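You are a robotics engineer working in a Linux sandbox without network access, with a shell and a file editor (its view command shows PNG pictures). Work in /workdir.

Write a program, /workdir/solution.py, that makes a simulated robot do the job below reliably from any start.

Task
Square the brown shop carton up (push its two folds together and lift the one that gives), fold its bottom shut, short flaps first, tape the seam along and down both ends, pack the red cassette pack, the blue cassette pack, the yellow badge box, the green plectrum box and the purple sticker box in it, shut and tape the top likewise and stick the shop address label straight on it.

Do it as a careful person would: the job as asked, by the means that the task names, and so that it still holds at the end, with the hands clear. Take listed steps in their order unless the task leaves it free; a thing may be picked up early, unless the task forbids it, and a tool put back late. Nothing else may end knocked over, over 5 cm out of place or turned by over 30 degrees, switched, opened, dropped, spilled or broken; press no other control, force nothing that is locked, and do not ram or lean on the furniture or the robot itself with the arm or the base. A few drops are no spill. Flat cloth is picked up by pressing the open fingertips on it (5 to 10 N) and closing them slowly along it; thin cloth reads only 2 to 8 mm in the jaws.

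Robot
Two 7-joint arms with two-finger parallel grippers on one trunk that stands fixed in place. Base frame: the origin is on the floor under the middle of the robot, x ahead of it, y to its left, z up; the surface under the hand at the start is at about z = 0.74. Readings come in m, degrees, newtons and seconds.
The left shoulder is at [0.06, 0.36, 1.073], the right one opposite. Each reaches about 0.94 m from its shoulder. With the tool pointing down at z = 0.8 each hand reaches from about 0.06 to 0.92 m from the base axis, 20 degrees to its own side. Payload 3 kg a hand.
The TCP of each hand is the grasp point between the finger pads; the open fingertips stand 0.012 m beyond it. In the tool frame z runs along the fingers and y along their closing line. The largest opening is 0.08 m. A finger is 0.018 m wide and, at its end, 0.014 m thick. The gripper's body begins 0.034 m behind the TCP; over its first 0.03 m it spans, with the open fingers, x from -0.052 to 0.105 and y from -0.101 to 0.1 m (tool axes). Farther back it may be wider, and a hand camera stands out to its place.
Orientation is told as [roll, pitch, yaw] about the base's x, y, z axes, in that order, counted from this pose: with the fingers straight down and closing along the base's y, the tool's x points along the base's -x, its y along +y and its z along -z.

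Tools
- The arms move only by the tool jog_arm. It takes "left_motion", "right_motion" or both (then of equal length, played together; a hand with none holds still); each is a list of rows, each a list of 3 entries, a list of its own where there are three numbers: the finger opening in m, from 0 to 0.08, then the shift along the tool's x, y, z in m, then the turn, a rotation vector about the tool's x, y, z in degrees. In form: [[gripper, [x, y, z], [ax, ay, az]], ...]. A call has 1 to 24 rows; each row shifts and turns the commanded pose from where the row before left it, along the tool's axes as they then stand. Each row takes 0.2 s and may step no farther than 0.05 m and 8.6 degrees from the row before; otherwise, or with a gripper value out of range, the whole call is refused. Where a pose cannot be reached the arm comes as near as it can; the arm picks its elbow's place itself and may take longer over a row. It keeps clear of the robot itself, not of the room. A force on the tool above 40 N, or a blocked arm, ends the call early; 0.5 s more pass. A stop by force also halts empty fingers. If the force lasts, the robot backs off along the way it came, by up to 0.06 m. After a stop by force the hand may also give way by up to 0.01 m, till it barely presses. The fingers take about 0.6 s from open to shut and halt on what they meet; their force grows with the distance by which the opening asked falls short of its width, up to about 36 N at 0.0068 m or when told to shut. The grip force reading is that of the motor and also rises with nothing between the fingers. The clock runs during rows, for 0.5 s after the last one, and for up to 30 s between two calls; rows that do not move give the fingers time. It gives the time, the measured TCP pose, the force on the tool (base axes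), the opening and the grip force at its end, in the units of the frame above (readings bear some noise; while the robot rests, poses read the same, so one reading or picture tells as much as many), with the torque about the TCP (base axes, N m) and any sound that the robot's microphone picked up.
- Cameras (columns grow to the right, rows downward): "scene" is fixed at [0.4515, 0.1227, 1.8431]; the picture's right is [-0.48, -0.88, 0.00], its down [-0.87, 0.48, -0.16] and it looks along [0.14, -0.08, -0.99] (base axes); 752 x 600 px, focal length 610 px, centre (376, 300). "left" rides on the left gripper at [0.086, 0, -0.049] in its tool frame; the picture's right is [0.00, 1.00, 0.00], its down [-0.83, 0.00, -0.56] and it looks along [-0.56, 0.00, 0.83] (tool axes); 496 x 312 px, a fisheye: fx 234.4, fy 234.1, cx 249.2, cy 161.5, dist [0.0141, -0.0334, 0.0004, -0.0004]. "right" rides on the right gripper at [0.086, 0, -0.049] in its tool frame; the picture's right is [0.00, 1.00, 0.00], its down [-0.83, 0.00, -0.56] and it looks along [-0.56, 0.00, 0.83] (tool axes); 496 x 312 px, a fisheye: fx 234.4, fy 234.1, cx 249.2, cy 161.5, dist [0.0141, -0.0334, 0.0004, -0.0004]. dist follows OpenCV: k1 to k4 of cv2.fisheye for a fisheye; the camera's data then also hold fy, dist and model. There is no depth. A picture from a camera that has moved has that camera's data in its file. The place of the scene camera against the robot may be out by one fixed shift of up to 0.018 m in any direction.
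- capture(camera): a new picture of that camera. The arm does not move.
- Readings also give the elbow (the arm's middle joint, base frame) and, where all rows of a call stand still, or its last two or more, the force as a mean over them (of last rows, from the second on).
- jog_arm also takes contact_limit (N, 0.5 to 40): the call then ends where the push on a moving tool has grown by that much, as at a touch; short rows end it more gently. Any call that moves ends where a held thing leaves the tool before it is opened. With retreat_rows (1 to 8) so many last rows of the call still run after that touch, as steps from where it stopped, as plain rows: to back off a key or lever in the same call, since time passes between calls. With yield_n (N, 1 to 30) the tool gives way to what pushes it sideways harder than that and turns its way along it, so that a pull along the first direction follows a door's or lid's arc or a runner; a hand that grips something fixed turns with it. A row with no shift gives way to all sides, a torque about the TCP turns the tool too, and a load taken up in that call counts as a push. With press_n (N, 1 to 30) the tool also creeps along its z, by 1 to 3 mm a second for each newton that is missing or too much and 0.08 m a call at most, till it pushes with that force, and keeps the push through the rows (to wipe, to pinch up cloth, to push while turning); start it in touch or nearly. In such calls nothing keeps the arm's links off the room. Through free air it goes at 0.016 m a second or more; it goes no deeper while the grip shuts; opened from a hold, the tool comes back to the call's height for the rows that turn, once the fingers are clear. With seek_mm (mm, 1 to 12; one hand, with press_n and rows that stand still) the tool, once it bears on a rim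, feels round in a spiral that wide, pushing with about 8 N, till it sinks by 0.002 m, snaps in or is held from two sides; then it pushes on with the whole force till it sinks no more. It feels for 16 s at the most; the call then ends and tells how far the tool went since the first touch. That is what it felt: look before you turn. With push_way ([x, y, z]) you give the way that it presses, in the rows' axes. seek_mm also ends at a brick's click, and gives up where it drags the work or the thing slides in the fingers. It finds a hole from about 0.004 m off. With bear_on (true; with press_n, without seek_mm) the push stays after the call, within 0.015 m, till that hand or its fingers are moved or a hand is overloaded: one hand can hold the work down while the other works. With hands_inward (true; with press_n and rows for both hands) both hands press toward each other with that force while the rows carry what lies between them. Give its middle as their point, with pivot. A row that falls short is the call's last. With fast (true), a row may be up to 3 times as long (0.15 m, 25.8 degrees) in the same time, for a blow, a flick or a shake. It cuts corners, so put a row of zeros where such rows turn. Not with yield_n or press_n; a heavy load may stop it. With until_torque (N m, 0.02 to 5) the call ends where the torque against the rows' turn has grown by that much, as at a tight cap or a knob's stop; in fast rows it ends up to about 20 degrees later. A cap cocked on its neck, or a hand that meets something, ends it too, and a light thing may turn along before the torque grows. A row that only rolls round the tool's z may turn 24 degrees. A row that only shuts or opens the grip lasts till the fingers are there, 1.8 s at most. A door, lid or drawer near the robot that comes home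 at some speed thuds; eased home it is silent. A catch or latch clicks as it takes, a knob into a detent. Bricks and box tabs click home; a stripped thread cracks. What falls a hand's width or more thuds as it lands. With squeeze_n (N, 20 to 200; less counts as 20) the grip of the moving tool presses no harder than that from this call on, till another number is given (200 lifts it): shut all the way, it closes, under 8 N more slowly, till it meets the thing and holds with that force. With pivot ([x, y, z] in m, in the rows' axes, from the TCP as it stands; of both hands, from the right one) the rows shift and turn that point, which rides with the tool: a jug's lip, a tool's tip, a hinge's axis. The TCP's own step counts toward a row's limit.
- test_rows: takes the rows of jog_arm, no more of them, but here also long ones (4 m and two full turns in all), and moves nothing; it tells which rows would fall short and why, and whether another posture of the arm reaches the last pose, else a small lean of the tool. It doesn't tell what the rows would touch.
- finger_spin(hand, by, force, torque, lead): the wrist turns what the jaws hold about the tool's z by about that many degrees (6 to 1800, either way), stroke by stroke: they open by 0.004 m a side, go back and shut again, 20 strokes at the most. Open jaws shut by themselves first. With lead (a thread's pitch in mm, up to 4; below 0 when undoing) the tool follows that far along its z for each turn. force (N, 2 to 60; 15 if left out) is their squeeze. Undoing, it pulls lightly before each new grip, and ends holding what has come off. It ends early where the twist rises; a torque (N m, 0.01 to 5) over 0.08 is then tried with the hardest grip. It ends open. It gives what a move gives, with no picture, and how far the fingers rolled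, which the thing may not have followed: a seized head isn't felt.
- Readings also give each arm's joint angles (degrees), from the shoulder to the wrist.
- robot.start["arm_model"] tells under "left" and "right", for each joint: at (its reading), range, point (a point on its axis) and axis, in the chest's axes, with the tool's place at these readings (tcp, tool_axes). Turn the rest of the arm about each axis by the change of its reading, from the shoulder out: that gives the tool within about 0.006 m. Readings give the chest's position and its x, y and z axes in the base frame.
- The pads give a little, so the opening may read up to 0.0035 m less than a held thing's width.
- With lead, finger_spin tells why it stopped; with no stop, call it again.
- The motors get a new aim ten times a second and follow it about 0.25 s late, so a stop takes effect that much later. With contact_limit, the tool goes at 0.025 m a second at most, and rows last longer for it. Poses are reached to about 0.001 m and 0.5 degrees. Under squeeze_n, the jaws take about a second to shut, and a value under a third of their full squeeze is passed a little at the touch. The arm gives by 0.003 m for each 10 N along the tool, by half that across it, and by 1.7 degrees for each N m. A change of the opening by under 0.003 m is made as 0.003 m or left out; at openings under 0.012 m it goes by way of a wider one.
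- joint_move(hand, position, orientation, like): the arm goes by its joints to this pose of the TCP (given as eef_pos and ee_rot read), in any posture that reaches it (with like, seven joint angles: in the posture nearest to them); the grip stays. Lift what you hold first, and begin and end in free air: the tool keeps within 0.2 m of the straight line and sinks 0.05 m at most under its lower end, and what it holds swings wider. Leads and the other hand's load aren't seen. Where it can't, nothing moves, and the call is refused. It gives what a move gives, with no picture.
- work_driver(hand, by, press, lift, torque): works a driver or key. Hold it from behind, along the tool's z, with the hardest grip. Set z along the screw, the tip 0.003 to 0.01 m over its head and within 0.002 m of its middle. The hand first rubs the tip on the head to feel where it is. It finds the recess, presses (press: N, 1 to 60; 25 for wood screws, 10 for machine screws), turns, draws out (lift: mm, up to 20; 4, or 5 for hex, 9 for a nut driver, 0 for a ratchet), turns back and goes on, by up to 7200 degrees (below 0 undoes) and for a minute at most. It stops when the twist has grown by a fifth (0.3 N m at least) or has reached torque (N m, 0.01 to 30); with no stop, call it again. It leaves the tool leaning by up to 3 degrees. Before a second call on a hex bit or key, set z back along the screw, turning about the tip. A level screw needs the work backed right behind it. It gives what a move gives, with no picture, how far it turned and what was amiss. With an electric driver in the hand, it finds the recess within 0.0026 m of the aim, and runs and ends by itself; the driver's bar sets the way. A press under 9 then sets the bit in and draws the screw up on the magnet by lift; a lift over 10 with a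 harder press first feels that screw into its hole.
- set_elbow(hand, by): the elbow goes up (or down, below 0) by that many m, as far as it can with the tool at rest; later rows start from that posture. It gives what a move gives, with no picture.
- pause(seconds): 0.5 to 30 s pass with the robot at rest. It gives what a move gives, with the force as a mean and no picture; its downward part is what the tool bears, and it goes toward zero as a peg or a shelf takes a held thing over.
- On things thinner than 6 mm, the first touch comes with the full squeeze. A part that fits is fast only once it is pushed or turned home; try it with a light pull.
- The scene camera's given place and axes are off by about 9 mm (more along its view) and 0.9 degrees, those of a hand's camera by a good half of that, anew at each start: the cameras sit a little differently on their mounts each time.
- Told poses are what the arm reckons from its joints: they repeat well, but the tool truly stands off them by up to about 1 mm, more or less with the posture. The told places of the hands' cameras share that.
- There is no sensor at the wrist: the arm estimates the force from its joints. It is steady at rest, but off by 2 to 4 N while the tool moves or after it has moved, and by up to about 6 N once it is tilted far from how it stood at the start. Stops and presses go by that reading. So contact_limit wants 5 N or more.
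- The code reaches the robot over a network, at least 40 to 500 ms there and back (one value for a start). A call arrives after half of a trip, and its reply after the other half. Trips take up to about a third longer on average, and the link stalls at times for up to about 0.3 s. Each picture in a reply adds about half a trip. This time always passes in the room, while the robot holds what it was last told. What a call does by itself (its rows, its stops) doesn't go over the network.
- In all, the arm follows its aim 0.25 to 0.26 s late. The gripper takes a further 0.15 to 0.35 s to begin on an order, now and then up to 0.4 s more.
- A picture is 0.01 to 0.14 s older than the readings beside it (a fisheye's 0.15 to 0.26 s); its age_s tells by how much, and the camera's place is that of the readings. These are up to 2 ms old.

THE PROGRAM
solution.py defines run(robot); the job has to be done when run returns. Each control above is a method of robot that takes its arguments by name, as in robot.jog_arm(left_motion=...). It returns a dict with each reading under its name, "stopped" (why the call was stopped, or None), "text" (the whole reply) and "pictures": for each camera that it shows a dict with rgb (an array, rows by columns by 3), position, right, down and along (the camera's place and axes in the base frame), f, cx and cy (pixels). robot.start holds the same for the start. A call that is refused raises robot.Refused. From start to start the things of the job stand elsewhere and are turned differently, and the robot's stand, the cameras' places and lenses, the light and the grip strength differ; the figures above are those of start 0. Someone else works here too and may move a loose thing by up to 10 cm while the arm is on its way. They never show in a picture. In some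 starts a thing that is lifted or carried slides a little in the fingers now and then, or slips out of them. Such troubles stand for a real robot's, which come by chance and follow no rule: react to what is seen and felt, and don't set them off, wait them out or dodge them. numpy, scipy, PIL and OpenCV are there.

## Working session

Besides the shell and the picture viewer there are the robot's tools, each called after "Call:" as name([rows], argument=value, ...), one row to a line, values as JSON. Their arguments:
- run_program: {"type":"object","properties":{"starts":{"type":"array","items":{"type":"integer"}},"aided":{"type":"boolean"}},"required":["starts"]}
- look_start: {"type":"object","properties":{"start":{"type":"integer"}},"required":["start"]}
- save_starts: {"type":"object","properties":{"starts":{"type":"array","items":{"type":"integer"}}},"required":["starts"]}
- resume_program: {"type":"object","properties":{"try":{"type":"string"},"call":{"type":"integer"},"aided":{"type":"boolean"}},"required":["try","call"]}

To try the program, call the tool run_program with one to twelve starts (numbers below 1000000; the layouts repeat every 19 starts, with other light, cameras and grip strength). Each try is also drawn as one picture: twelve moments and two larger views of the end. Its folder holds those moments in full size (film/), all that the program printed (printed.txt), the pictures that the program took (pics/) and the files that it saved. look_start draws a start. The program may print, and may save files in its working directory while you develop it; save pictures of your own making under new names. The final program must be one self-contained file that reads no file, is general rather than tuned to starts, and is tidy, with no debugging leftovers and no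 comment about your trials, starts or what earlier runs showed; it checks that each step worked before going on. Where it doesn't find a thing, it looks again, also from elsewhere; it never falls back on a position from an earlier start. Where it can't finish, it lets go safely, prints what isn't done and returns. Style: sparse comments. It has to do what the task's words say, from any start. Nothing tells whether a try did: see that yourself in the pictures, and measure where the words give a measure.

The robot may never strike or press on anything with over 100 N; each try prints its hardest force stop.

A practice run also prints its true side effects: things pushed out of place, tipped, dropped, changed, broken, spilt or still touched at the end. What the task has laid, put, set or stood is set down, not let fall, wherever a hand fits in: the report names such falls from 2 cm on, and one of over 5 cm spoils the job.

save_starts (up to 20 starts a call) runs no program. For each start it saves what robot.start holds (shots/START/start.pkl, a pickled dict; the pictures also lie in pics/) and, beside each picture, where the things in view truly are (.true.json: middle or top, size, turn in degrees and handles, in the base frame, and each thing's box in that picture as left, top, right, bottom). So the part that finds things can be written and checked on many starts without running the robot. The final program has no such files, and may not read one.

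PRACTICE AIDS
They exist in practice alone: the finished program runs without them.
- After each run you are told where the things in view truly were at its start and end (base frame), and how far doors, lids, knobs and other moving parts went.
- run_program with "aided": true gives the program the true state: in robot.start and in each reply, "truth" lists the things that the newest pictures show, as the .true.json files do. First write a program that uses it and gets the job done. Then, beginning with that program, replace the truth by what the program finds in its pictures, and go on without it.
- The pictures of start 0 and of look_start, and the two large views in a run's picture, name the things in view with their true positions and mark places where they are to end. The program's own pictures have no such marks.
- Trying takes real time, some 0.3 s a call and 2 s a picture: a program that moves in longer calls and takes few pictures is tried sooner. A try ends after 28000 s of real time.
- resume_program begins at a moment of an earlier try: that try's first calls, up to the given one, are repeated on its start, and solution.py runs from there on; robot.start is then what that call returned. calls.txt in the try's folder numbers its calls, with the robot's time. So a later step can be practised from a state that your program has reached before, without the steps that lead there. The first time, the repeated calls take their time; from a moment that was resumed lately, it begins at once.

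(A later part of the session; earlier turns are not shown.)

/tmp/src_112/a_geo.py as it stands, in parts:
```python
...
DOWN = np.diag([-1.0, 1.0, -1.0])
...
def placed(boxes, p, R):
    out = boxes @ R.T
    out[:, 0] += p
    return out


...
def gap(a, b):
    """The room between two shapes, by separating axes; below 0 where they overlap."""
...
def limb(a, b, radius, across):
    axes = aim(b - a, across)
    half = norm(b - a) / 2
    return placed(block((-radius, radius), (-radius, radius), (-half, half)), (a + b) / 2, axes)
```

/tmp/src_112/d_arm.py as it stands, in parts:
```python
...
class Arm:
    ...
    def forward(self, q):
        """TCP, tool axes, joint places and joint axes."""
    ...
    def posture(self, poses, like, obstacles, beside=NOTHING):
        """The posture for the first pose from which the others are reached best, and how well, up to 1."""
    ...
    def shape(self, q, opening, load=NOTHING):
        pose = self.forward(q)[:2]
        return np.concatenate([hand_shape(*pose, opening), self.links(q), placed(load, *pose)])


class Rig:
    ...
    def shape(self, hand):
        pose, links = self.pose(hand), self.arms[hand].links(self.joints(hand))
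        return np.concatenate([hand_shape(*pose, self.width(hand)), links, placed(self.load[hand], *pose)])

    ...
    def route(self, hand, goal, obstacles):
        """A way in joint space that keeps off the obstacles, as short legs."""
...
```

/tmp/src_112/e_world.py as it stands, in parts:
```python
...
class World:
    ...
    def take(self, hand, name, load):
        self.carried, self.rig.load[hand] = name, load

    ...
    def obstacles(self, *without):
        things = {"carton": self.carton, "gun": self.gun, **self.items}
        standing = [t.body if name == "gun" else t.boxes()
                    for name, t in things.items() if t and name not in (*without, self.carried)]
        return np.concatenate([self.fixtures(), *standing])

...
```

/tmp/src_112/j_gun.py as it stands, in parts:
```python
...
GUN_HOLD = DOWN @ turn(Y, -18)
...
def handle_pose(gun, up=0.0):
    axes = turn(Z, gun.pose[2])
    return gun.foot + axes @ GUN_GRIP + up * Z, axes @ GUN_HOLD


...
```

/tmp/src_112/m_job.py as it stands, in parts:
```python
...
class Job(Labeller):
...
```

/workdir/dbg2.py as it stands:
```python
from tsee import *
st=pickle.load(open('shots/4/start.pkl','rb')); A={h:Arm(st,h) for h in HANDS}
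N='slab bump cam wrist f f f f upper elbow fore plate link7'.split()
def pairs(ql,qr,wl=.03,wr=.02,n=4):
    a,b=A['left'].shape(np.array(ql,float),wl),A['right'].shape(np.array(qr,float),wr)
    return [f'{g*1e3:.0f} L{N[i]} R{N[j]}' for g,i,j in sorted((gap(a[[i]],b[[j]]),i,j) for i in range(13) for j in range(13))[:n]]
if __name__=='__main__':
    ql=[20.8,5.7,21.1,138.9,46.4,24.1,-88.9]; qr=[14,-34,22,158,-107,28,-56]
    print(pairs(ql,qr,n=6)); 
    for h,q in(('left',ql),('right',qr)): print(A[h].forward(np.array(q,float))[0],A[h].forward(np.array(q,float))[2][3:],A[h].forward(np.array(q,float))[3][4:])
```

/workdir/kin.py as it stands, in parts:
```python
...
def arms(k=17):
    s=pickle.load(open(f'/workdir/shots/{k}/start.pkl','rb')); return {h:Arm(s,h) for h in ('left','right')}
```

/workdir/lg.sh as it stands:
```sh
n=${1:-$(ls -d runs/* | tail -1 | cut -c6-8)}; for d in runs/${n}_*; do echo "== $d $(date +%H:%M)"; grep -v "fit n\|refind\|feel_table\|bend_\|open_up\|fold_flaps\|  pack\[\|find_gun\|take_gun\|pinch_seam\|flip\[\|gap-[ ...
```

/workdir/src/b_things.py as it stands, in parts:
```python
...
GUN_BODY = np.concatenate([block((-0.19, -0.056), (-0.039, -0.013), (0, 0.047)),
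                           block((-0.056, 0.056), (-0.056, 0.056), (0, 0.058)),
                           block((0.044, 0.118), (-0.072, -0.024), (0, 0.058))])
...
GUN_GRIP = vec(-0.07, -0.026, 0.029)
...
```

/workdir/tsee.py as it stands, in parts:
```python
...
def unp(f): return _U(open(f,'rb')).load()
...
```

```bash
cd /workdir
awk '$1>=213 && $1<=249' runs/113_start17/all.txt | sed -E 's/ r-?[0-9]+,-?[0-9]+,-?[0-9]+//g; s/ g[0-9]+ / /g; s/ [^ ]*>([a-z_]+:[0-9]+)$/ \1/' | cut -c1-170; grep "astray n244" runs/113_start17/log.txt | cut -c100-500
```

```text
213 t371 jog_a L 446,16,977 F-1,0,1 w63.7 q120,-24,-83,147,4,16,-56 gun 466,-276,1034 464,-246,1124 pinch_seam:2281
214 t374 jog_a L 447,16,933 F-3,0,20 w27.5 q134,-25,-99,147,4,9,-59 gun 466,-276,1034 464,-246,1124 pinch_seam:2282
215 t376 jog_a R 460,-207,1054 F2,-1,-4 w22.1 q8,-31,16,162,-139,26,-31 gun 460,-229,1021 458,-199,1111 guide:2264
216 t378 jog_a R 458,-182,1051 F2,-6,-3 w22.2 q8,-30,21,161,-132,28,-36 gun 459,-205,1019 457,-172,1108 rip guide:2264
217 t381 jog_a R 458,-182,1091 F2,-6,-6 w22.2 q6,-35,20,159,-128,21,-42 gun 459,-205,1059 457,-172,1148 rip, rip guide:2264
218 t384 jog_a R 456,-161,1108 F3,-6,4 w23.4 q5,-36,23,157,-120,20,-48 gun 458,-187,1077 454,-147,1164 rip guide:2264
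219 t387 jog_a R 453,-108,1111 F1,-3,9 w25.6 q6,-32,30,154,-109,24,-53 gun 454,-137,1081 451,-90,1163 rip guide:2264
220 t389 jog_a L 439,95,1008 F-1,-0,2 w28.8 q91,-32,-65,153,-5,24,-56 gun 455,-137,1081 451,-90,1164 run_tape:2328
221 t392 jog_a L 438,95,1008 F-2,-0,2 w70.4 q91,-32,-64,153,-5,24,-56 gun 455,-136,1081 451,-90,1164 fingers:942
222 t394 joint L 513,199,1130 F-2,-1,2 w70.4 q53,-28,-34,140,-0,44,-66 gun 455,-136,1081 451,-90,1164 run_tape:2330
223 t396 joint L 524,271,1205 F-1,-1,2 w70.4 q15,-24,-5,127,4,64,-76 gun 455,-136,1081 451,-90,1164 run_tape:2330
224 t398 joint L 523,308,1229 F-1,-1,2 w70.4 q-26,-20,27,114,9,84,-87 gun 455,-136,1081 451,-90,1164 run_tape:2330
225 t402 jog_a R 442,23,1092 F1,-2,1 w24.3 q4,-12,53,139,-90,53,-82 gun 444,-13,1073 438,58,1136 rip, rip, rip guide:2264
226 t406 jog_a R 433,140,1081 F2,-2,-0 w23.4 q15,20,59,119,-99,85,-94 gun 435,102,1066 429,180,1120 rip, rip guide:2264
227 t410 jog_a R 429,188,1055 F2,-1,-5 w22.1 q30,33,51,108,-104,98,-112 gun 431,147,1050 425,235,1083 guide:2264
228 t414 jog_a L 455,-119,939 F1,-1,2 w70.4 q9,29,45,110,-25,52,-19 gun 431,147,1050 425,236,1084 run_tape:2333
229 t416 jog_a L 457,-118,931 F-1,1,18 w70.6 q10,30,44,110,-26,51,-18 gun 431,147,1050 425,236,1084 run_tape:2334
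230 t420 jog_a R 426,228,1002 F2,-0,-3 w22.1 q46,41,36,98,-104,99,-119 gun 427,186,1005 421,279,1022 guide:2264
231 t422 jog_a R 426,216,1003 F1,5,-4 w23.4 q45,39,36,101,-103,98,-117 gun 426,174,1002 422,265,1028 rip guide:2264
232 t423 jog_a R 426,216,993 F2,4,-4 w23.4 q45,40,36,101,-103,98,-116 gun 426,174,991 421,265,1017 guide:2264
233 t425 jog_a R 426,216,980 F3,4,-5 w23.4 q48,40,32,100,-102,96,-115 gun 427,174,978 422,265,1004 rip guide:2264
234 t426 jog_a R 426,216,966 F2,3,-5 w23.4 q49,42,31,100,-103,97,-114 gun 426,174,964 422,265,990 guide:2264
235 t429 jog_a R 430,185,997 F2,-1,-5 w23.5 q43,32,34,109,-99,90,-101 gun 430,144,985 427,227,1033 guide:2264
236 t431 jog_a R 431,168,1011 F2,-2,-3 w23.5 q40,27,35,113,-98,86,-95 gun 431,129,994 428,205,1052 guide:2264
237 t433 jog_a R 432,153,1022 F2,0,-3 w23.5 q37,22,36,117,-98,81,-89 gun 432,116,1001 429,185,1066 guide:2264
238 t434 jog_a R 432,144,1029 F0,6,-0 w23.5 q36,19,36,120,-97,78,-85 gun 432,109,1005 429,173,1076 guide:2264
239 t436 jog_a R 432,134,1036 F1,8,2 w23.5 q34,16,36,122,-97,75,-80 gun 432,101,1009 430,158,1085 guide:2264
240 t438 jog_a R 433,126,1041 F1,11,6 w23.8 q33,14,36,124,-97,73,-78 gun 433,95,1012 431,147,1091 guide:2264
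241 t439 jog_a R 433,117,1045 F1,11,9 w24.2 q32,11,36,126,-97,70,-75 gun 433,88,1014 431,135,1097 guide:2264
242 t442 jog_a R 427,212,1018 F1,-3,-4 w24.2 q43,33,36,104,-99,90,-100 gun 427,173,1001 425,249,1059 guide:2264
243 t446 jog_a L 522,309,1228 F-2,-2,2 w70.4 q-22,-19,23,114,8,84,-86 gun 428,173,1002 425,249,1059 run_tape:2346
244 t447 jog_a R 428,210,1023 F1,-2,-4 w24.2 q43,32,36,104,-99,90,-101 gun 428,172,1007 425,248,1064 guide:2264
245 t449 joint L 451,315,1181 F-0,-0,2 w70.4 q-8,-31,13,132,5,78,-40 gun 428,172,1007 425,248,1064 home:1080
246 t452 jog_a R 428,211,1023 F0,-1,1 w80.0 q43,32,35,104,-99,89,-100 gun 446,130,902 442,173,987 snap, thud fingers:942
247 t454 jog_a R 428,211,1023 F0,-1,0 w60.2 q43,32,35,104,-99,89,-100 gun 446,136,902 442,183,985 fingers:942
248 t457 jog_a R 428,211,1024 F0,-1,1 w80.0 q43,32,35,104,-99,89,-100 gun 446,129,902 443,172,987 fingers:942
249 t459 joint R 506,-28,1013 F-1,-0,-1 w80.0 q31,14,22,117,-60,80,-100 gun 525,40,789 570,-42,772 bring_both:1074
4.  -99.   90. -101.] ['ow 1 (row 1: the arm would meet the other arm; short by 0.035 m and 1.0 degrees)']
```

```bash
cd /workdir; awk '($1>=558 && $1<=575) || ($1>=603 && $1<=622) || $1>690' runs/113_start15/all.txt | sed -E 's/ g[0-9]+ / /g; s/ [^ ]*>([a-z_]+:[0-9]+)$/ \1/' | cut -c1-170;  awk '($1>=219 && $1<=236) || ($1>=262 && $1<=276)' runs/113_start15/all.txt | sed -E 's/ g[0-9]+ / /g; s/ [^ ]*>([a-z_]+:[0-9]+)$/ \1/' | cut -c1-100 | grep " R "
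```

```text
558 t1090 pause L 453,110,1000 r-0,-17,-93 F1,2,1 w80.2 q14,-12,14,144,27,43,-84 R 428,-349,1000 r0,-17,87 F0,-1,-1 w80.2 q8,-26,-13,157,14,50,-100  pause:869
559 t1092 joint R 410,-478,995 r3,-7,48 F1,-1,-1 w80.2 q18,-32,-41,156,-16,51,-56 gun 424,-556,769 335,-590,769 take_gun:2085
560 t1094 joint R 365,-584,939 r0,-0,10 F0,-0,-1 w80.2 q27,-38,-68,155,-47,51,-13 gun 424,-556,769 335,-590,769 take_gun:2085
561 t1095 pause L 453,110,1000 r-0,-17,-93 F1,2,-0 w80.2 q14,-12,14,144,27,43,-84 R 365,-584,939 r-0,0,10 F-1,0,-1 w80.2 q27,-38,-68,155,-47,51,-13 gun 424,-556,769 335,-
563 t1098 jog_a R 394,-579,819 r-0,-18,10 F1,-0,-2 w44.8 q70,-28,-126,155,-72,6,1 gun 424,-556,769 335,-590,769 take_gun:2096
564 t1101 jog_a R 394,-579,769 r-0,-18,10 F1,-1,-0 w44.8 q79,-38,-137,146,-98,8,22 gun 424,-556,769 335,-590,769 take_gun:2097
565 t1104 jog_a R 394,-579,769 r-0,-18,10 F0,-2,-1 w22.0 q79,-38,-137,146,-98,8,22 gun 424,-556,769 335,-590,769 take_gun:2099
566 t1106 jog_a R 394,-578,784 r-0,-18,11 F0,-1,-6 w22.0 q78,-35,-135,149,-91,7,17 gun 424,-555,784 335,-590,785 take_gun:2104
567 t1107 jog_a R 394,-579,820 r0,-18,11 F0,-0,-7 w22.0 q68,-29,-124,154,-73,7,1 gun 424,-556,820 335,-590,820 take_gun:2106
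568 t1110 joint R 400,-570,923 r-19,-22,45 F0,-1,-6 w22.0 q31,-41,-88,162,-74,16,-31 gun 416,-536,920 354,-608,918 tape:2376
569 t1112 joint R 406,-535,963 r-40,-6,74 F-0,-1,-7 w22.0 q23,-33,-76,161,-114,2,-17 gun 410,-501,948 379,-588,971 tape:2376
570 t1114 joint R 413,-476,1014 r-52,21,93 F-2,-3,-5 w22.0 q13,-42,-50,166,-143,10,-7 gun 410,-453,983 401,-525,1045 tape:2376
571 t1116 joint R 420,-389,1048 r-48,55,114 F0,-3,-5 w22.0 q0,-46,-10,171,-152,15,-4 gun 415,-389,1011 416,-415,1102 tape:2376
572 t1117 joint R 430,-337,1032 r-23,70,145 F-1,0,-5 w22.0 q-8,-42,16,171,-150,21,-6 gun 427,-349,996 429,-345,1091 tape:2376
573 t1119 joint R 425,-278,989 r24,70,-160 F-0,-2,-6 w22.0 q-17,-38,44,171,-147,27,-5 gun 424,-300,957 426,-270,1047 tape:2376
574 t1120 jog_a L 448,110,1000 r-0,-17,-93 F1,1,-1 w80.2 q15,-12,15,145,27,42,-83 gun 424,-300,957 426,-270,1048 see_carton:1730
575 t1121 pause L 448,110,1000 r-0,-17,-93 F1,1,-0 w80.2 q15,-12,15,145,27,42,-83 R 425,-278,989 r24,70,-160 F-1,-2,-6 w22.0 q-17,-38,44,171,-147,27,-5 gun 424,-300,957 4
603 t1195 jog_a L 556,234,1150 r0,-0,-93 F1,0,-2 w70.7 q-18,-10,30,117,6,72,-83 gun 447,115,929 451,195,979 run_tape:2346
604 t1199 jog_a R 426,-257,1100 r35,68,-150 F-1,0,-6 w22.0 q-9,-52,25,165,-128,9,-42 gun 425,-281,1070 427,-245,1158 guide:2264
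605 t1201 joint L 468,285,1146 r3,2,-45 F-1,0,-2 w70.7 q-8,-27,17,134,4,72,-39 gun 425,-280,1070 427,-245,1158 home:1080
606 t1203 joint L 380,320,1120 r0,-0,0 F0,0,-2 w70.7 q2,-44,4,150,3,73,5 gun 425,-280,1070 427,-245,1158 home:1080
607 t1205 jog_a R 426,-276,990 r25,70,-159 F0,1,-5 w22.0 q3,-33,19,173,-143,34,-22 gun 425,-298,958 426,-268,1049 tape:2382
608 t1207 joint R 420,-361,1016 r-23,47,132 F-0,2,-7 w22.0 q-1,-39,-9,171,-110,12,-48 gun 404,-362,981 432,-386,1068 return_gun:2110
609 t1210 joint R 422,-405,1019 r-34,31,116 F0,-0,-4 w22.0 q9,-41,-35,172,-97,11,-60 gun 406,-393,987 430,-446,1062 return_gun:2110
610 t1214 jog_a R 422,-406,1018 r-34,31,116 F-1,-0,-1 w80.2 q9,-41,-35,171,-98,11,-59 gun 524,-391,769 565,-476,769 thud fingers:942
611 t1215 joint R 422,-392,1034 r-28,25,104 F2,-2,-1 w80.2 q18,-47,-28,171,-67,32,-65 gun 524,-391,769 565,-476,769 bring_both:1074
612 t1217 joint R 423,-378,1041 r-18,15,96 F-0,-1,-0 w80.2 q16,-43,-17,166,-38,41,-71 gun 524,-391,769 565,-476,769 bring_both:1074
613 t1219 joint R 423,-364,1030 r-8,1,91 F-1,-1,-1 w80.2 q12,-36,-12,161,-11,47,-83 gun 524,-391,769 565,-476,769 bring_both:1074
614 t1220 joint R 424,-350,1000 r-0,-16,87 F1,-2,-0 w80.2 q8,-27,-12,158,14,50,-100 gun 524,-391,769 565,-476,769 bring_both:1074
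615 t1222 jog_a L 380,320,1120 r0,-0,0 F-0,1,-2 w80.2 q2,-44,4,150,3,73,4 gun 524,-391,769 565,-476,769 fingers:942
616 t1224 joint L 433,213,1068 r-6,-7,-48 F-0,1,-2 w80.2 q9,-28,8,147,15,58,-39 gun 524,-391,769 565,-476,769 bring_both:1075
617 t1226 joint L 449,109,1000 r-0,-17,-93 F-0,1,0 w80.2 q16,-12,13,145,27,42,-83 gun 524,-391,769 565,-476,769 bring_both:1075
618 t1228 pause L 449,109,1000 r-0,-17,-93 F-0,1,0 w80.2 q16,-12,13,145,27,42,-83 R 423,-350,1000 r-0,-16,87 F0,-2,-2 w80.2 q8,-27,-13,158,14,50,-100 gun 524,-391,769 565
621 t1230 pause L 449,109,1000 r-0,-17,-93 F-0,1,0 w80.2 q16,-12,13,145,27,42,-83 R 423,-350,1000 r-0,-16,87 F0,-2,-1 w80.2 q8,-27,-13,158,14,50,-100 gun 524,-391,769 565
622 t1234 joint R 410,-374,1045 r6,-11,59 F1,1,-3 w80.2 q5,-34,-12,155,6,59,-68 gun 524,-391,769 565,-476,769 home:1080
692 t1377 pause L 448,23,1001 r0,-17,-95 F1,1,-0 w79.4 q11,-4,27,137,25,40,-75 R 406,-435,1000 r0,-17,85 F2,-1,-1 w79.8 q1,-28,-21,157,8,54,-107 gun 534,-411,769 566,-501
693 t1379 joint L 445,181,1070 r-3,-6,-49 F-1,0,-1 w79.4 q7,-24,15,144,14,57,-35 gun 534,-411,769 566,-501,769 home:1080
694 t1381 joint L 380,320,1120 r0,0,0 F-0,0,-2 w79.4 q2,-44,4,150,3,73,4 gun 534,-411,769 566,-501,769 home:1080
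695 t1383 joint R 397,-430,1046 r6,-10,58 F1,0,-3 w79.8 q1,-35,-17,154,2,62,-73 gun 534,-411,769 566,-501,769 home:1080
696 t1385 joint R 388,-425,1092 r6,-3,30 F3,-1,-2 w79.8 q1,-40,-14,151,-2,69,-38 gun 534,-411,769 566,-501,769 home:1080
697 t1386 joint R 380,-420,1120 r0,0,-0 F1,-2,-3 w79.8 q2,-43,-10,150,-7,73,-3 gun 534,-411,769 566,-501,769 home:1080
219 t413 pause L 442,111,1070 r0,-17,-90 F-0,2,-0 w80.2 q13,-20,15,142,26,52,-77 R 442,-349,1070 r0,
220 t416 joint R 415,-495,1025 r3,-6,48 F1,2,-1 w79.8 q18,-34,-40,152,-17,57,-56 gun 424,-556,769 33
221 t418 joint R 365,-584,939 r0,-0,11 F2,-0,-0 w79.8 q28,-38,-68,155,-47,51,-13 gun 424,-556,769 33
222 t419 pause L 442,111,1070 r0,-17,-90 F1,1,0 w80.2 q13,-20,15,142,26,52,-77 R 366,-584,939 r0,0,1
224 t422 jog_a R 394,-578,819 r-0,-18,11 F0,0,0 w44.8 q71,-28,-126,155,-71,6,0 gun 424,-556,769 335,
225 t425 jog_a R 394,-578,769 r-0,-18,11 F-1,0,-2 w44.8 q79,-39,-136,146,-98,8,22 gun 424,-556,769 3
226 t428 jog_a R 394,-578,769 r0,-18,11 F-1,-0,-2 w22.0 q79,-39,-136,146,-98,8,21 gun 424,-555,769 3
227 t430 jog_a R 394,-578,784 r-0,-18,11 F0,-1,-7 w22.0 q77,-35,-134,149,-92,7,17 gun 424,-555,784 3
228 t431 jog_a R 394,-578,820 r-0,-18,11 F-1,-0,-6 w22.0 q68,-29,-124,154,-73,7,2 gun 424,-555,819 3
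229 t434 joint R 405,-563,948 r-23,-19,56 F-0,-0,-5 w22.0 q27,-45,-81,163,-69,20,-44 gun 416,-527,94
230 t437 joint R 418,-502,1051 r-41,12,88 F-1,-0,-8 w22.0 q16,-56,-54,169,-82,27,-62 gun 413,-475,10
231 t439 joint R 431,-406,1092 r-40,49,119 F0,-1,-5 w22.0 q2,-48,-24,168,-115,8,-51 gun 422,-404,105
232 t441 joint R 444,-274,1066 r24,70,-152 F-0,-1,-6 w22.0 q18,-41,-8,167,-150,22,-38 gun 446,-296,1
234 t443 pause L 414,113,1070 r0,-17,-85 F1,0,0 w80.2 q14,-26,16,147,27,52,-72 R 444,-274,1066 r24,7
263 t520 jog_a R 442,-253,1177 r35,69,-142 F-1,-0,-7 w22.0 q12,-50,-4,162,-114,11,-78 gun 444,-277,1
266 t526 jog_a R 445,-274,1067 r24,70,-152 F-2,1,-5 w22.0 q30,-43,-22,169,-146,27,-51 gun 447,-296,1
267 t528 joint R 444,-337,1090 r-6,60,164 F-1,0,-5 w22.0 q26,-51,-30,169,-109,24,-80 gun 434,-351,10
268 t530 joint R 435,-386,1108 r-27,42,144 F0,1,-8 w22.0 q24,-60,-42,170,-69,24,-114 gun 419,-388,10
269 t532 joint R 425,-473,1032 r-29,8,120 F-0,0,-5 w22.0 q32,-64,-64,164,-59,42,-105 gun 402,-452,10
270 t533 joint R 415,-533,959 r-18,-16,89 F1,2,-5 w22.0 q35,-54,-78,158,-47,41,-88 gun 403,-498,953 
271 t534 joint R 405,-569,926 r-5,-23,50 F0,2,-6 w22.0 q31,-35,-78,158,-24,28,-72 gun 415,-533,927 3
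272 t536 joint R 415,-542,853 r6,-24,29 F0,0,-5 w22.0 q58,-26,-100,160,-4,13,-70 gun 435,-510,858 36
273 t538 joint R 394,-578,820 r0,-18,11 F-0,1,-6 w22.0 q84,-18,-123,162,11,-3,-63 gun 424,-555,819 3
274 t539 jog_a R 394,-579,789 r-0,-18,10 F0,-1,-5 w22.0 q97,-23,-136,160,12,-9,-65 gun 424,-556,789 
275 t541 jog_a R 394,-578,769 r0,-18,10 F-1,-1,1 w22.0 q101,-28,-140,159,12,-12,-66 gun 424,-556,769
276 t544 jog_a R 394,-579,769 r0,-18,10 F-0,-0,-2 w44.8 q102,-28,-141,159,12,-12,-66 gun 424,-556,76
```

```bash
cd /workdir; cat > t8.py <<'E'
import sys; sys.path.insert(0,'/workdir')
from tsee import *
N='slab bump cam wrist f f f f upper elbow fore plate link7'.split()
def load(f):
    j=Job.__new__(Job); j.__dict__.update(unp(f)['job']); return j
def near(rig,ql,qr,k=3):
    a,b=rig.arms['left'].shape(np.array(ql,float),.07),rig.arms['right'].shape(np.array(qr,float),.02)
    return ' '.join(f'L{N[i]}-R{N[j]}:{g*1e3:.0f}' for g,i,j in sorted((gap(a[[i]],b[[j]]),i,j) for i in range(13) for j in range(13) if max(i,j)>7)[:k])
def setq(rig,h,q):
    q=np.array(q,float); p,R=rig.arms[h].forward(q)[:2]; rig.reading.update({h+'_joint angles':q,h+'_eef_pos':p,h+'_ee_rot':Rotation.from_matrix(R@DOWN).as_euler('xyz',degrees=True)}); rig.told[h]=p,R
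if __name__=='__main__':
    j=load('runs/113_start17/s5.pkl'); rig=j.rig; R=(43,32,36,104,-99,90,-101)
    for L in ((-22,-19,23,114,8,84,-86),(-8,-31,13,132,5,78,-40),(2,-44,4,150,3,73,5),(10,30,44,110,-26,51,-18)): print(L,near(rig,L,R),'|',near(rig,L,(46,41,36,98,-104,99,-119)))
    print(rig.arms['right'].forward(np.array(R,float))[2].round(2)); print(rig.arms['left'].forward(np.array((-22,-19,23,114,8,84,-86.)))[2].round(2))
    j=load('runs/113_start15/s14.pkl'); rig=j.rig; setq(rig,'left',(2,-44,4,150,3,73,5))
    j.take('right','gun',placed(GUN_BODY,-GUN_HOLD.T@GUN_GRIP,GUN_HOLD.T)); rig.opening['right']=0
    for q in ((3,-33,19,173,-143,34,-22),(9,-41,-35,172,-97,11,-60)):
        setq(rig,'right',q); a=rig.arms['right']
        g,e=a.posture([handle_pose(j.gun_rest,.05),handle_pose(j.gun_rest)],'down',j.obstacles())
        for w in rig.route('right',g,j.obstacles()):
            s=a.shape(w,0); print(w.round(),a.forward(w)[0].round(2),a.forward(w)[2][5].round(2),'own upper %.0f'%(1e3*gap(s[[0,1,2,3,12]],s[[8]])))
        print()
E
python3 t8.py; cat fitself.py | head -30 | cut -c1-200; grep -ho "w22.[0-9] g[0-9]*" runs/113*/all.txt | sort | uniq -c | sort -rn | head -5
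```

```text
(-22, -19, 23, 114, 8, 84, -86) Lupper-Rlink7:28 Lupper-Rfore:106 Lupper-Rwrist:108 | Lupper-Rlink7:30 Lupper-Rfore:74 Lupper-Rplate:110
(-8, -31, 13, 132, 5, 78, -40) Lupper-Rlink7:38 Lslab-Rfore:108 Lupper-Rfore:109 | Lupper-Rlink7:39 Lupper-Rfore:74 Lupper-Rwrist:119
(2, -44, 4, 150, 3, 73, 5) Lupper-Rlink7:50 Lcam-Rfore:78 Lslab-Rfore:79 | Lupper-Rlink7:50 Lupper-Rfore:86 Lslab-Rfore:87
(10, 30, 44, 110, -26, 51, -18) Lupper-Rlink7:10 Lfore-Rfore:22 Lelbow-Rfore:70 | Lupper-Rlink7:14 Lfore-Rfore:25 Lupper-Rfore:63
[[ 0.06 -0.36  1.07]
 [ 0.06 -0.36  1.07]
 [ 0.18 -0.25  1.34]
 [ 0.19 -0.17  1.31]
 [ 0.23  0.18  1.13]
 [ 0.23  0.18  1.13]
 [ 0.33  0.23  1.05]]
[[ 0.06  0.36  1.07]
 [ 0.06  0.36  1.07]
 [-0.04  0.32  1.37]
 [ 0.04  0.32  1.4 ]
 [ 0.43  0.31  1.44]
 [ 0.43  0.31  1.44]
 [ 0.52  0.31  1.33]]
[   0.  -40.    2.  173. -117.   22.  -48.] [ 0.42 -0.35  1.01] [ 0.26 -0.35  1.16] own upper 62
[ -3. -47. -15. 174. -91.   9. -74.] [ 0.42 -0.39  1.05] [ 0.24 -0.42  1.18] own upper 96
[ 25. -52. -59. 169. -71.  33. -84.] [ 0.41 -0.47  0.99] [ 0.25 -0.5   1.14] own upper 157
[ 34. -49. -79. 160. -55.  36. -77.] [ 0.41 -0.53  0.94] [ 0.26 -0.57  1.1 ] own upper 197
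[ 34. -33. -82. 159. -27.  25. -69.] [ 0.4  -0.57  0.91] [ 0.26 -0.58  1.08] own upper 238
[  60.  -25. -102.  161.   -5.   11.  -68.] [ 0.41 -0.55  0.85] [ 0.28 -0.54  1.03] own upper 230
[  85.  -18. -123.  162.   16.   -3.  -67.] [ 0.39 -0.58  0.82] [ 0.28 -0.52  1.01] own upper 218

[ 29. -35. -74. 169. -85.   5. -62.] [ 0.41 -0.45  0.95] [ 0.24 -0.52  1.07] own upper 123
[ 46. -34. -98. 167. -55.   4. -68.] [ 0.41 -0.49  0.88] [ 0.23 -0.53  1.02] own upper 165
[  54.  -26. -100.  165.  -20.    4.  -69.] [ 0.4  -0.53  0.85] [ 0.25 -0.53  1.02] own upper 202
[  85.  -18. -123.  162.   16.   -3.  -67.] [ 0.39 -0.58  0.82] [ 0.28 -0.52  1.01] own upper 218

from dbg2 import *
S=pickle.load(open('selfS.pkl','rb'))
names='elbow f75 f50 f25 wrist j7 z-.15 z-.1 z-.05 tcp cam'.split()
def spine(h,q):
    p,R,P,ax=A[h].forward(q); z=R[:,2]
    return np.array([P[3],*(P[5]+(P[3]-P[5])*t for t in(.75,.5,.25,0)),*(p-d*z for d in(.207,.15,.1,.05,0)),p+R@vec(.086,0,-.06)])
Dm=np.array([np.linalg.norm(spine('left',q['left'])[:,None]-spine('right',q['right'])[None],axis=2) for q,w,s in S])
if __name__=='__main__':
    Ds=np.minimum(Dm,Dm.transpose(0,2,1)); print(names)
    for n,row in zip(names,np.percentile(Ds,1,axis=0)*1e3): print(n.ljust(6),row.round().astype(int))
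    ql=[20.8,5.7,21.1,138.9,46.4,24.1,-88.9]; qr=[14,-34,22,158,-107,28,-56]
    print((np.linalg.norm(spine('left',np.array(ql))[:,None]-spine('right',np.array(qr,float))[None],axis=2)*1e3)[3:,3:].round().astype(int))
     38 w22.0 g21
     15 w22.4 g21
     13 w22.1 g22
      4 w22.0 g22
      3 w22.8 g21
```

```bash
cd /workdir; cat > t9.py <<'E'
from t8 import *
import re
j=load('runs/113_start15/s14.pkl'); rig=j.rig; a=rig.arms['right']; G=placed(GUN_BODY,-GUN_HOLD.T@GUN_GRIP,GUN_HOLD.T)
def sh(a,q):
    p,R,P,ax=a.forward(q); return limb(P[1]-.125*ax[1],P[1]+.125*ax[1],.055,ax[0]), limb(P[1],P[1]-.33*ax[0]*np.sign(ax[0][2]),.06,ax[1])
def info(q):
    q=np.array(q,float); s=a.shape(q,0,G); S,B=sh(a,q); g=s[13:]
    return '%s gun-upper %.0f gun-fore %.0f gun-sh %.0f gun-base %.0f hand-sh %.0f l7-sh %.0f fore-sh %.0f  elbow %s'%(q.round(),*[1e3*x for x in (gap(g,s[[8]]),gap(g,s[[10,11]]),gap(g,S),gap(g,B),gap(s[:4],np.concatenate([S,B])),gap(s[[12]],np.concatenate([S,B])),gap(s[[10,11]],np.concatenate([S,B])))],a.forward(q)[2][3].round(2))
for l in open('runs/113_start15/all.txt'):
    n=int(l.split()[0])
    if n in (229,230,231,267,268,269,568,569,570,571,608,609): print(n,info(eval(re.findall(r' q([-0-9,]+)',l)[-1])))
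for q in ((25,-52,-59,169,-71,33,-84),(29,-35,-74,169,-85,5,-62)): print('ref',info(q))
print(a.forward(np.zeros(7))[3][:2].round(2))
L=rig.arms['left']
for ql in ((-22,-19,23,114,8,84,-86),(-26,-20,27,114,9,84,-87),(-8,-31,13,132,5,78,-40),(2,-44,4,150,3,73,5),(10,30,44,110,-26,51,-18)):
    print(ql,[[round(1e3*gap(x,a.shape(np.array(qr,float),0))) for x in sh(L,np.array(ql,float))] for qr in ((43,32,36,104,-99,90,-101),(30,33,51,108,-104,98,-112),(46,41,36,98,-104,99,-119))])
E
python3 t9.py
```

```text
229 [ 27. -45. -81. 163. -69.  20. -44.] gun-upper 272 gun-fore 99 gun-sh 170 gun-base 228 hand-sh 125 l7-sh 106 fore-sh -17  elbow [-0.09 -0.53  1.31]
230 [ 16. -56. -54. 169. -82.  27. -62.] gun-upper 272 gun-fore 110 gun-sh 191 gun-base 220 hand-sh 109 l7-sh 92 fore-sh -37  elbow [-0.15 -0.49  1.29]
231 [   2.  -48.  -24.  168. -115.    8.  -51.] gun-upper 289 gun-fore 108 gun-sh 249 gun-base 243 hand-sh 97 l7-sh 86 fore-sh 5  elbow [-0.12 -0.4   1.34]
267 [  26.  -51.  -30.  169. -109.   24.  -80.] gun-upper 291 gun-fore 127 gun-sh 220 gun-base 237 hand-sh 103 l7-sh 89 fore-sh -13  elbow [-0.1  -0.49  1.33]
268 [  24.  -60.  -42.  170.  -69.   24. -114.] gun-upper 264 gun-fore 124 gun-sh 187 gun-base 199 hand-sh 119 l7-sh 122 fore-sh -3  elbow [-0.14 -0.51  1.28]
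269 [  32.  -64.  -64.  164.  -59.   42. -105.] gun-upper 235 gun-fore 118 gun-sh 139 gun-base 147 hand-sh 100 l7-sh 106 fore-sh 10  elbow [-0.13 -0.57  1.24]
568 [ 31. -41. -88. 162. -74.  16. -31.] gun-upper 264 gun-fore 99 gun-sh 158 gun-base 221 hand-sh 120 l7-sh 109 fore-sh -16  elbow [-0.07 -0.54  1.31]
569 [  23.  -33.  -76.  161. -114.    2.  -17.] gun-upper 295 gun-fore 107 gun-sh 174 gun-base 221 hand-sh 84 l7-sh 52 fore-sh -6  elbow [-0.05 -0.49  1.35]
570 [  13.  -42.  -50.  166. -143.   10.   -7.] gun-upper 284 gun-fore 102 gun-sh 197 gun-base 222 hand-sh 71 l7-sh 26 fore-sh 16  elbow [-0.09 -0.46  1.34]
571 [   0.  -46.  -10.  171. -152.   15.   -4.] gun-upper 277 gun-fore 97 gun-sh 247 gun-base 243 hand-sh 73 l7-sh 5 fore-sh 23  elbow [-0.11 -0.37  1.35]
608 [  -1.  -39.   -9.  171. -110.   12.  -48.] gun-upper 277 gun-fore 106 gun-sh 240 gun-base 213 hand-sh 97 l7-sh 59 fore-sh -0  elbow [-0.08 -0.37  1.37]
609 [  9. -41. -35. 172. -97.  11. -60.] gun-upper 277 gun-fore 116 gun-sh 215 gun-base 205 hand-sh 107 l7-sh 80 fore-sh -39  elbow [-0.09 -0.43  1.36]
ref [ 25. -52. -59. 169. -71.  33. -84.] gun-upper 261 gun-fore 120 gun-sh 158 gun-base 170 hand-sh 92 l7-sh 95 fore-sh -26  elbow [-0.11 -0.52  1.3 ]
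ref [ 29. -35. -74. 169. -85.   5. -62.] gun-upper 287 gun-fore 117 gun-sh 170 gun-base 192 hand-sh 80 l7-sh 41 fore-sh -42  elbow [-0.04 -0.51  1.34]
[[ 0.  0.  1.]
 [-0.  1.  0.]]
(-22, -19, 23, 114, 8, 84, -86) [[-32, 19], [-23, 38], [-29, 2]]
(-26, -20, 27, 114, 9, 84, -87) [[-35, 22], [-26, 42], [-34, 2]]
(-8, -31, 13, 132, 5, 78, -40) [[-7, 13], [-4, 25], [-8, 6]]
(2, -44, 4, 150, 3, 73, 5) [[13, 18], [17, 27], [11, 12]]
(10, 30, 44, 110, -26, 51, -18) [[25, 23], [31, 32], [27, 19]]
```

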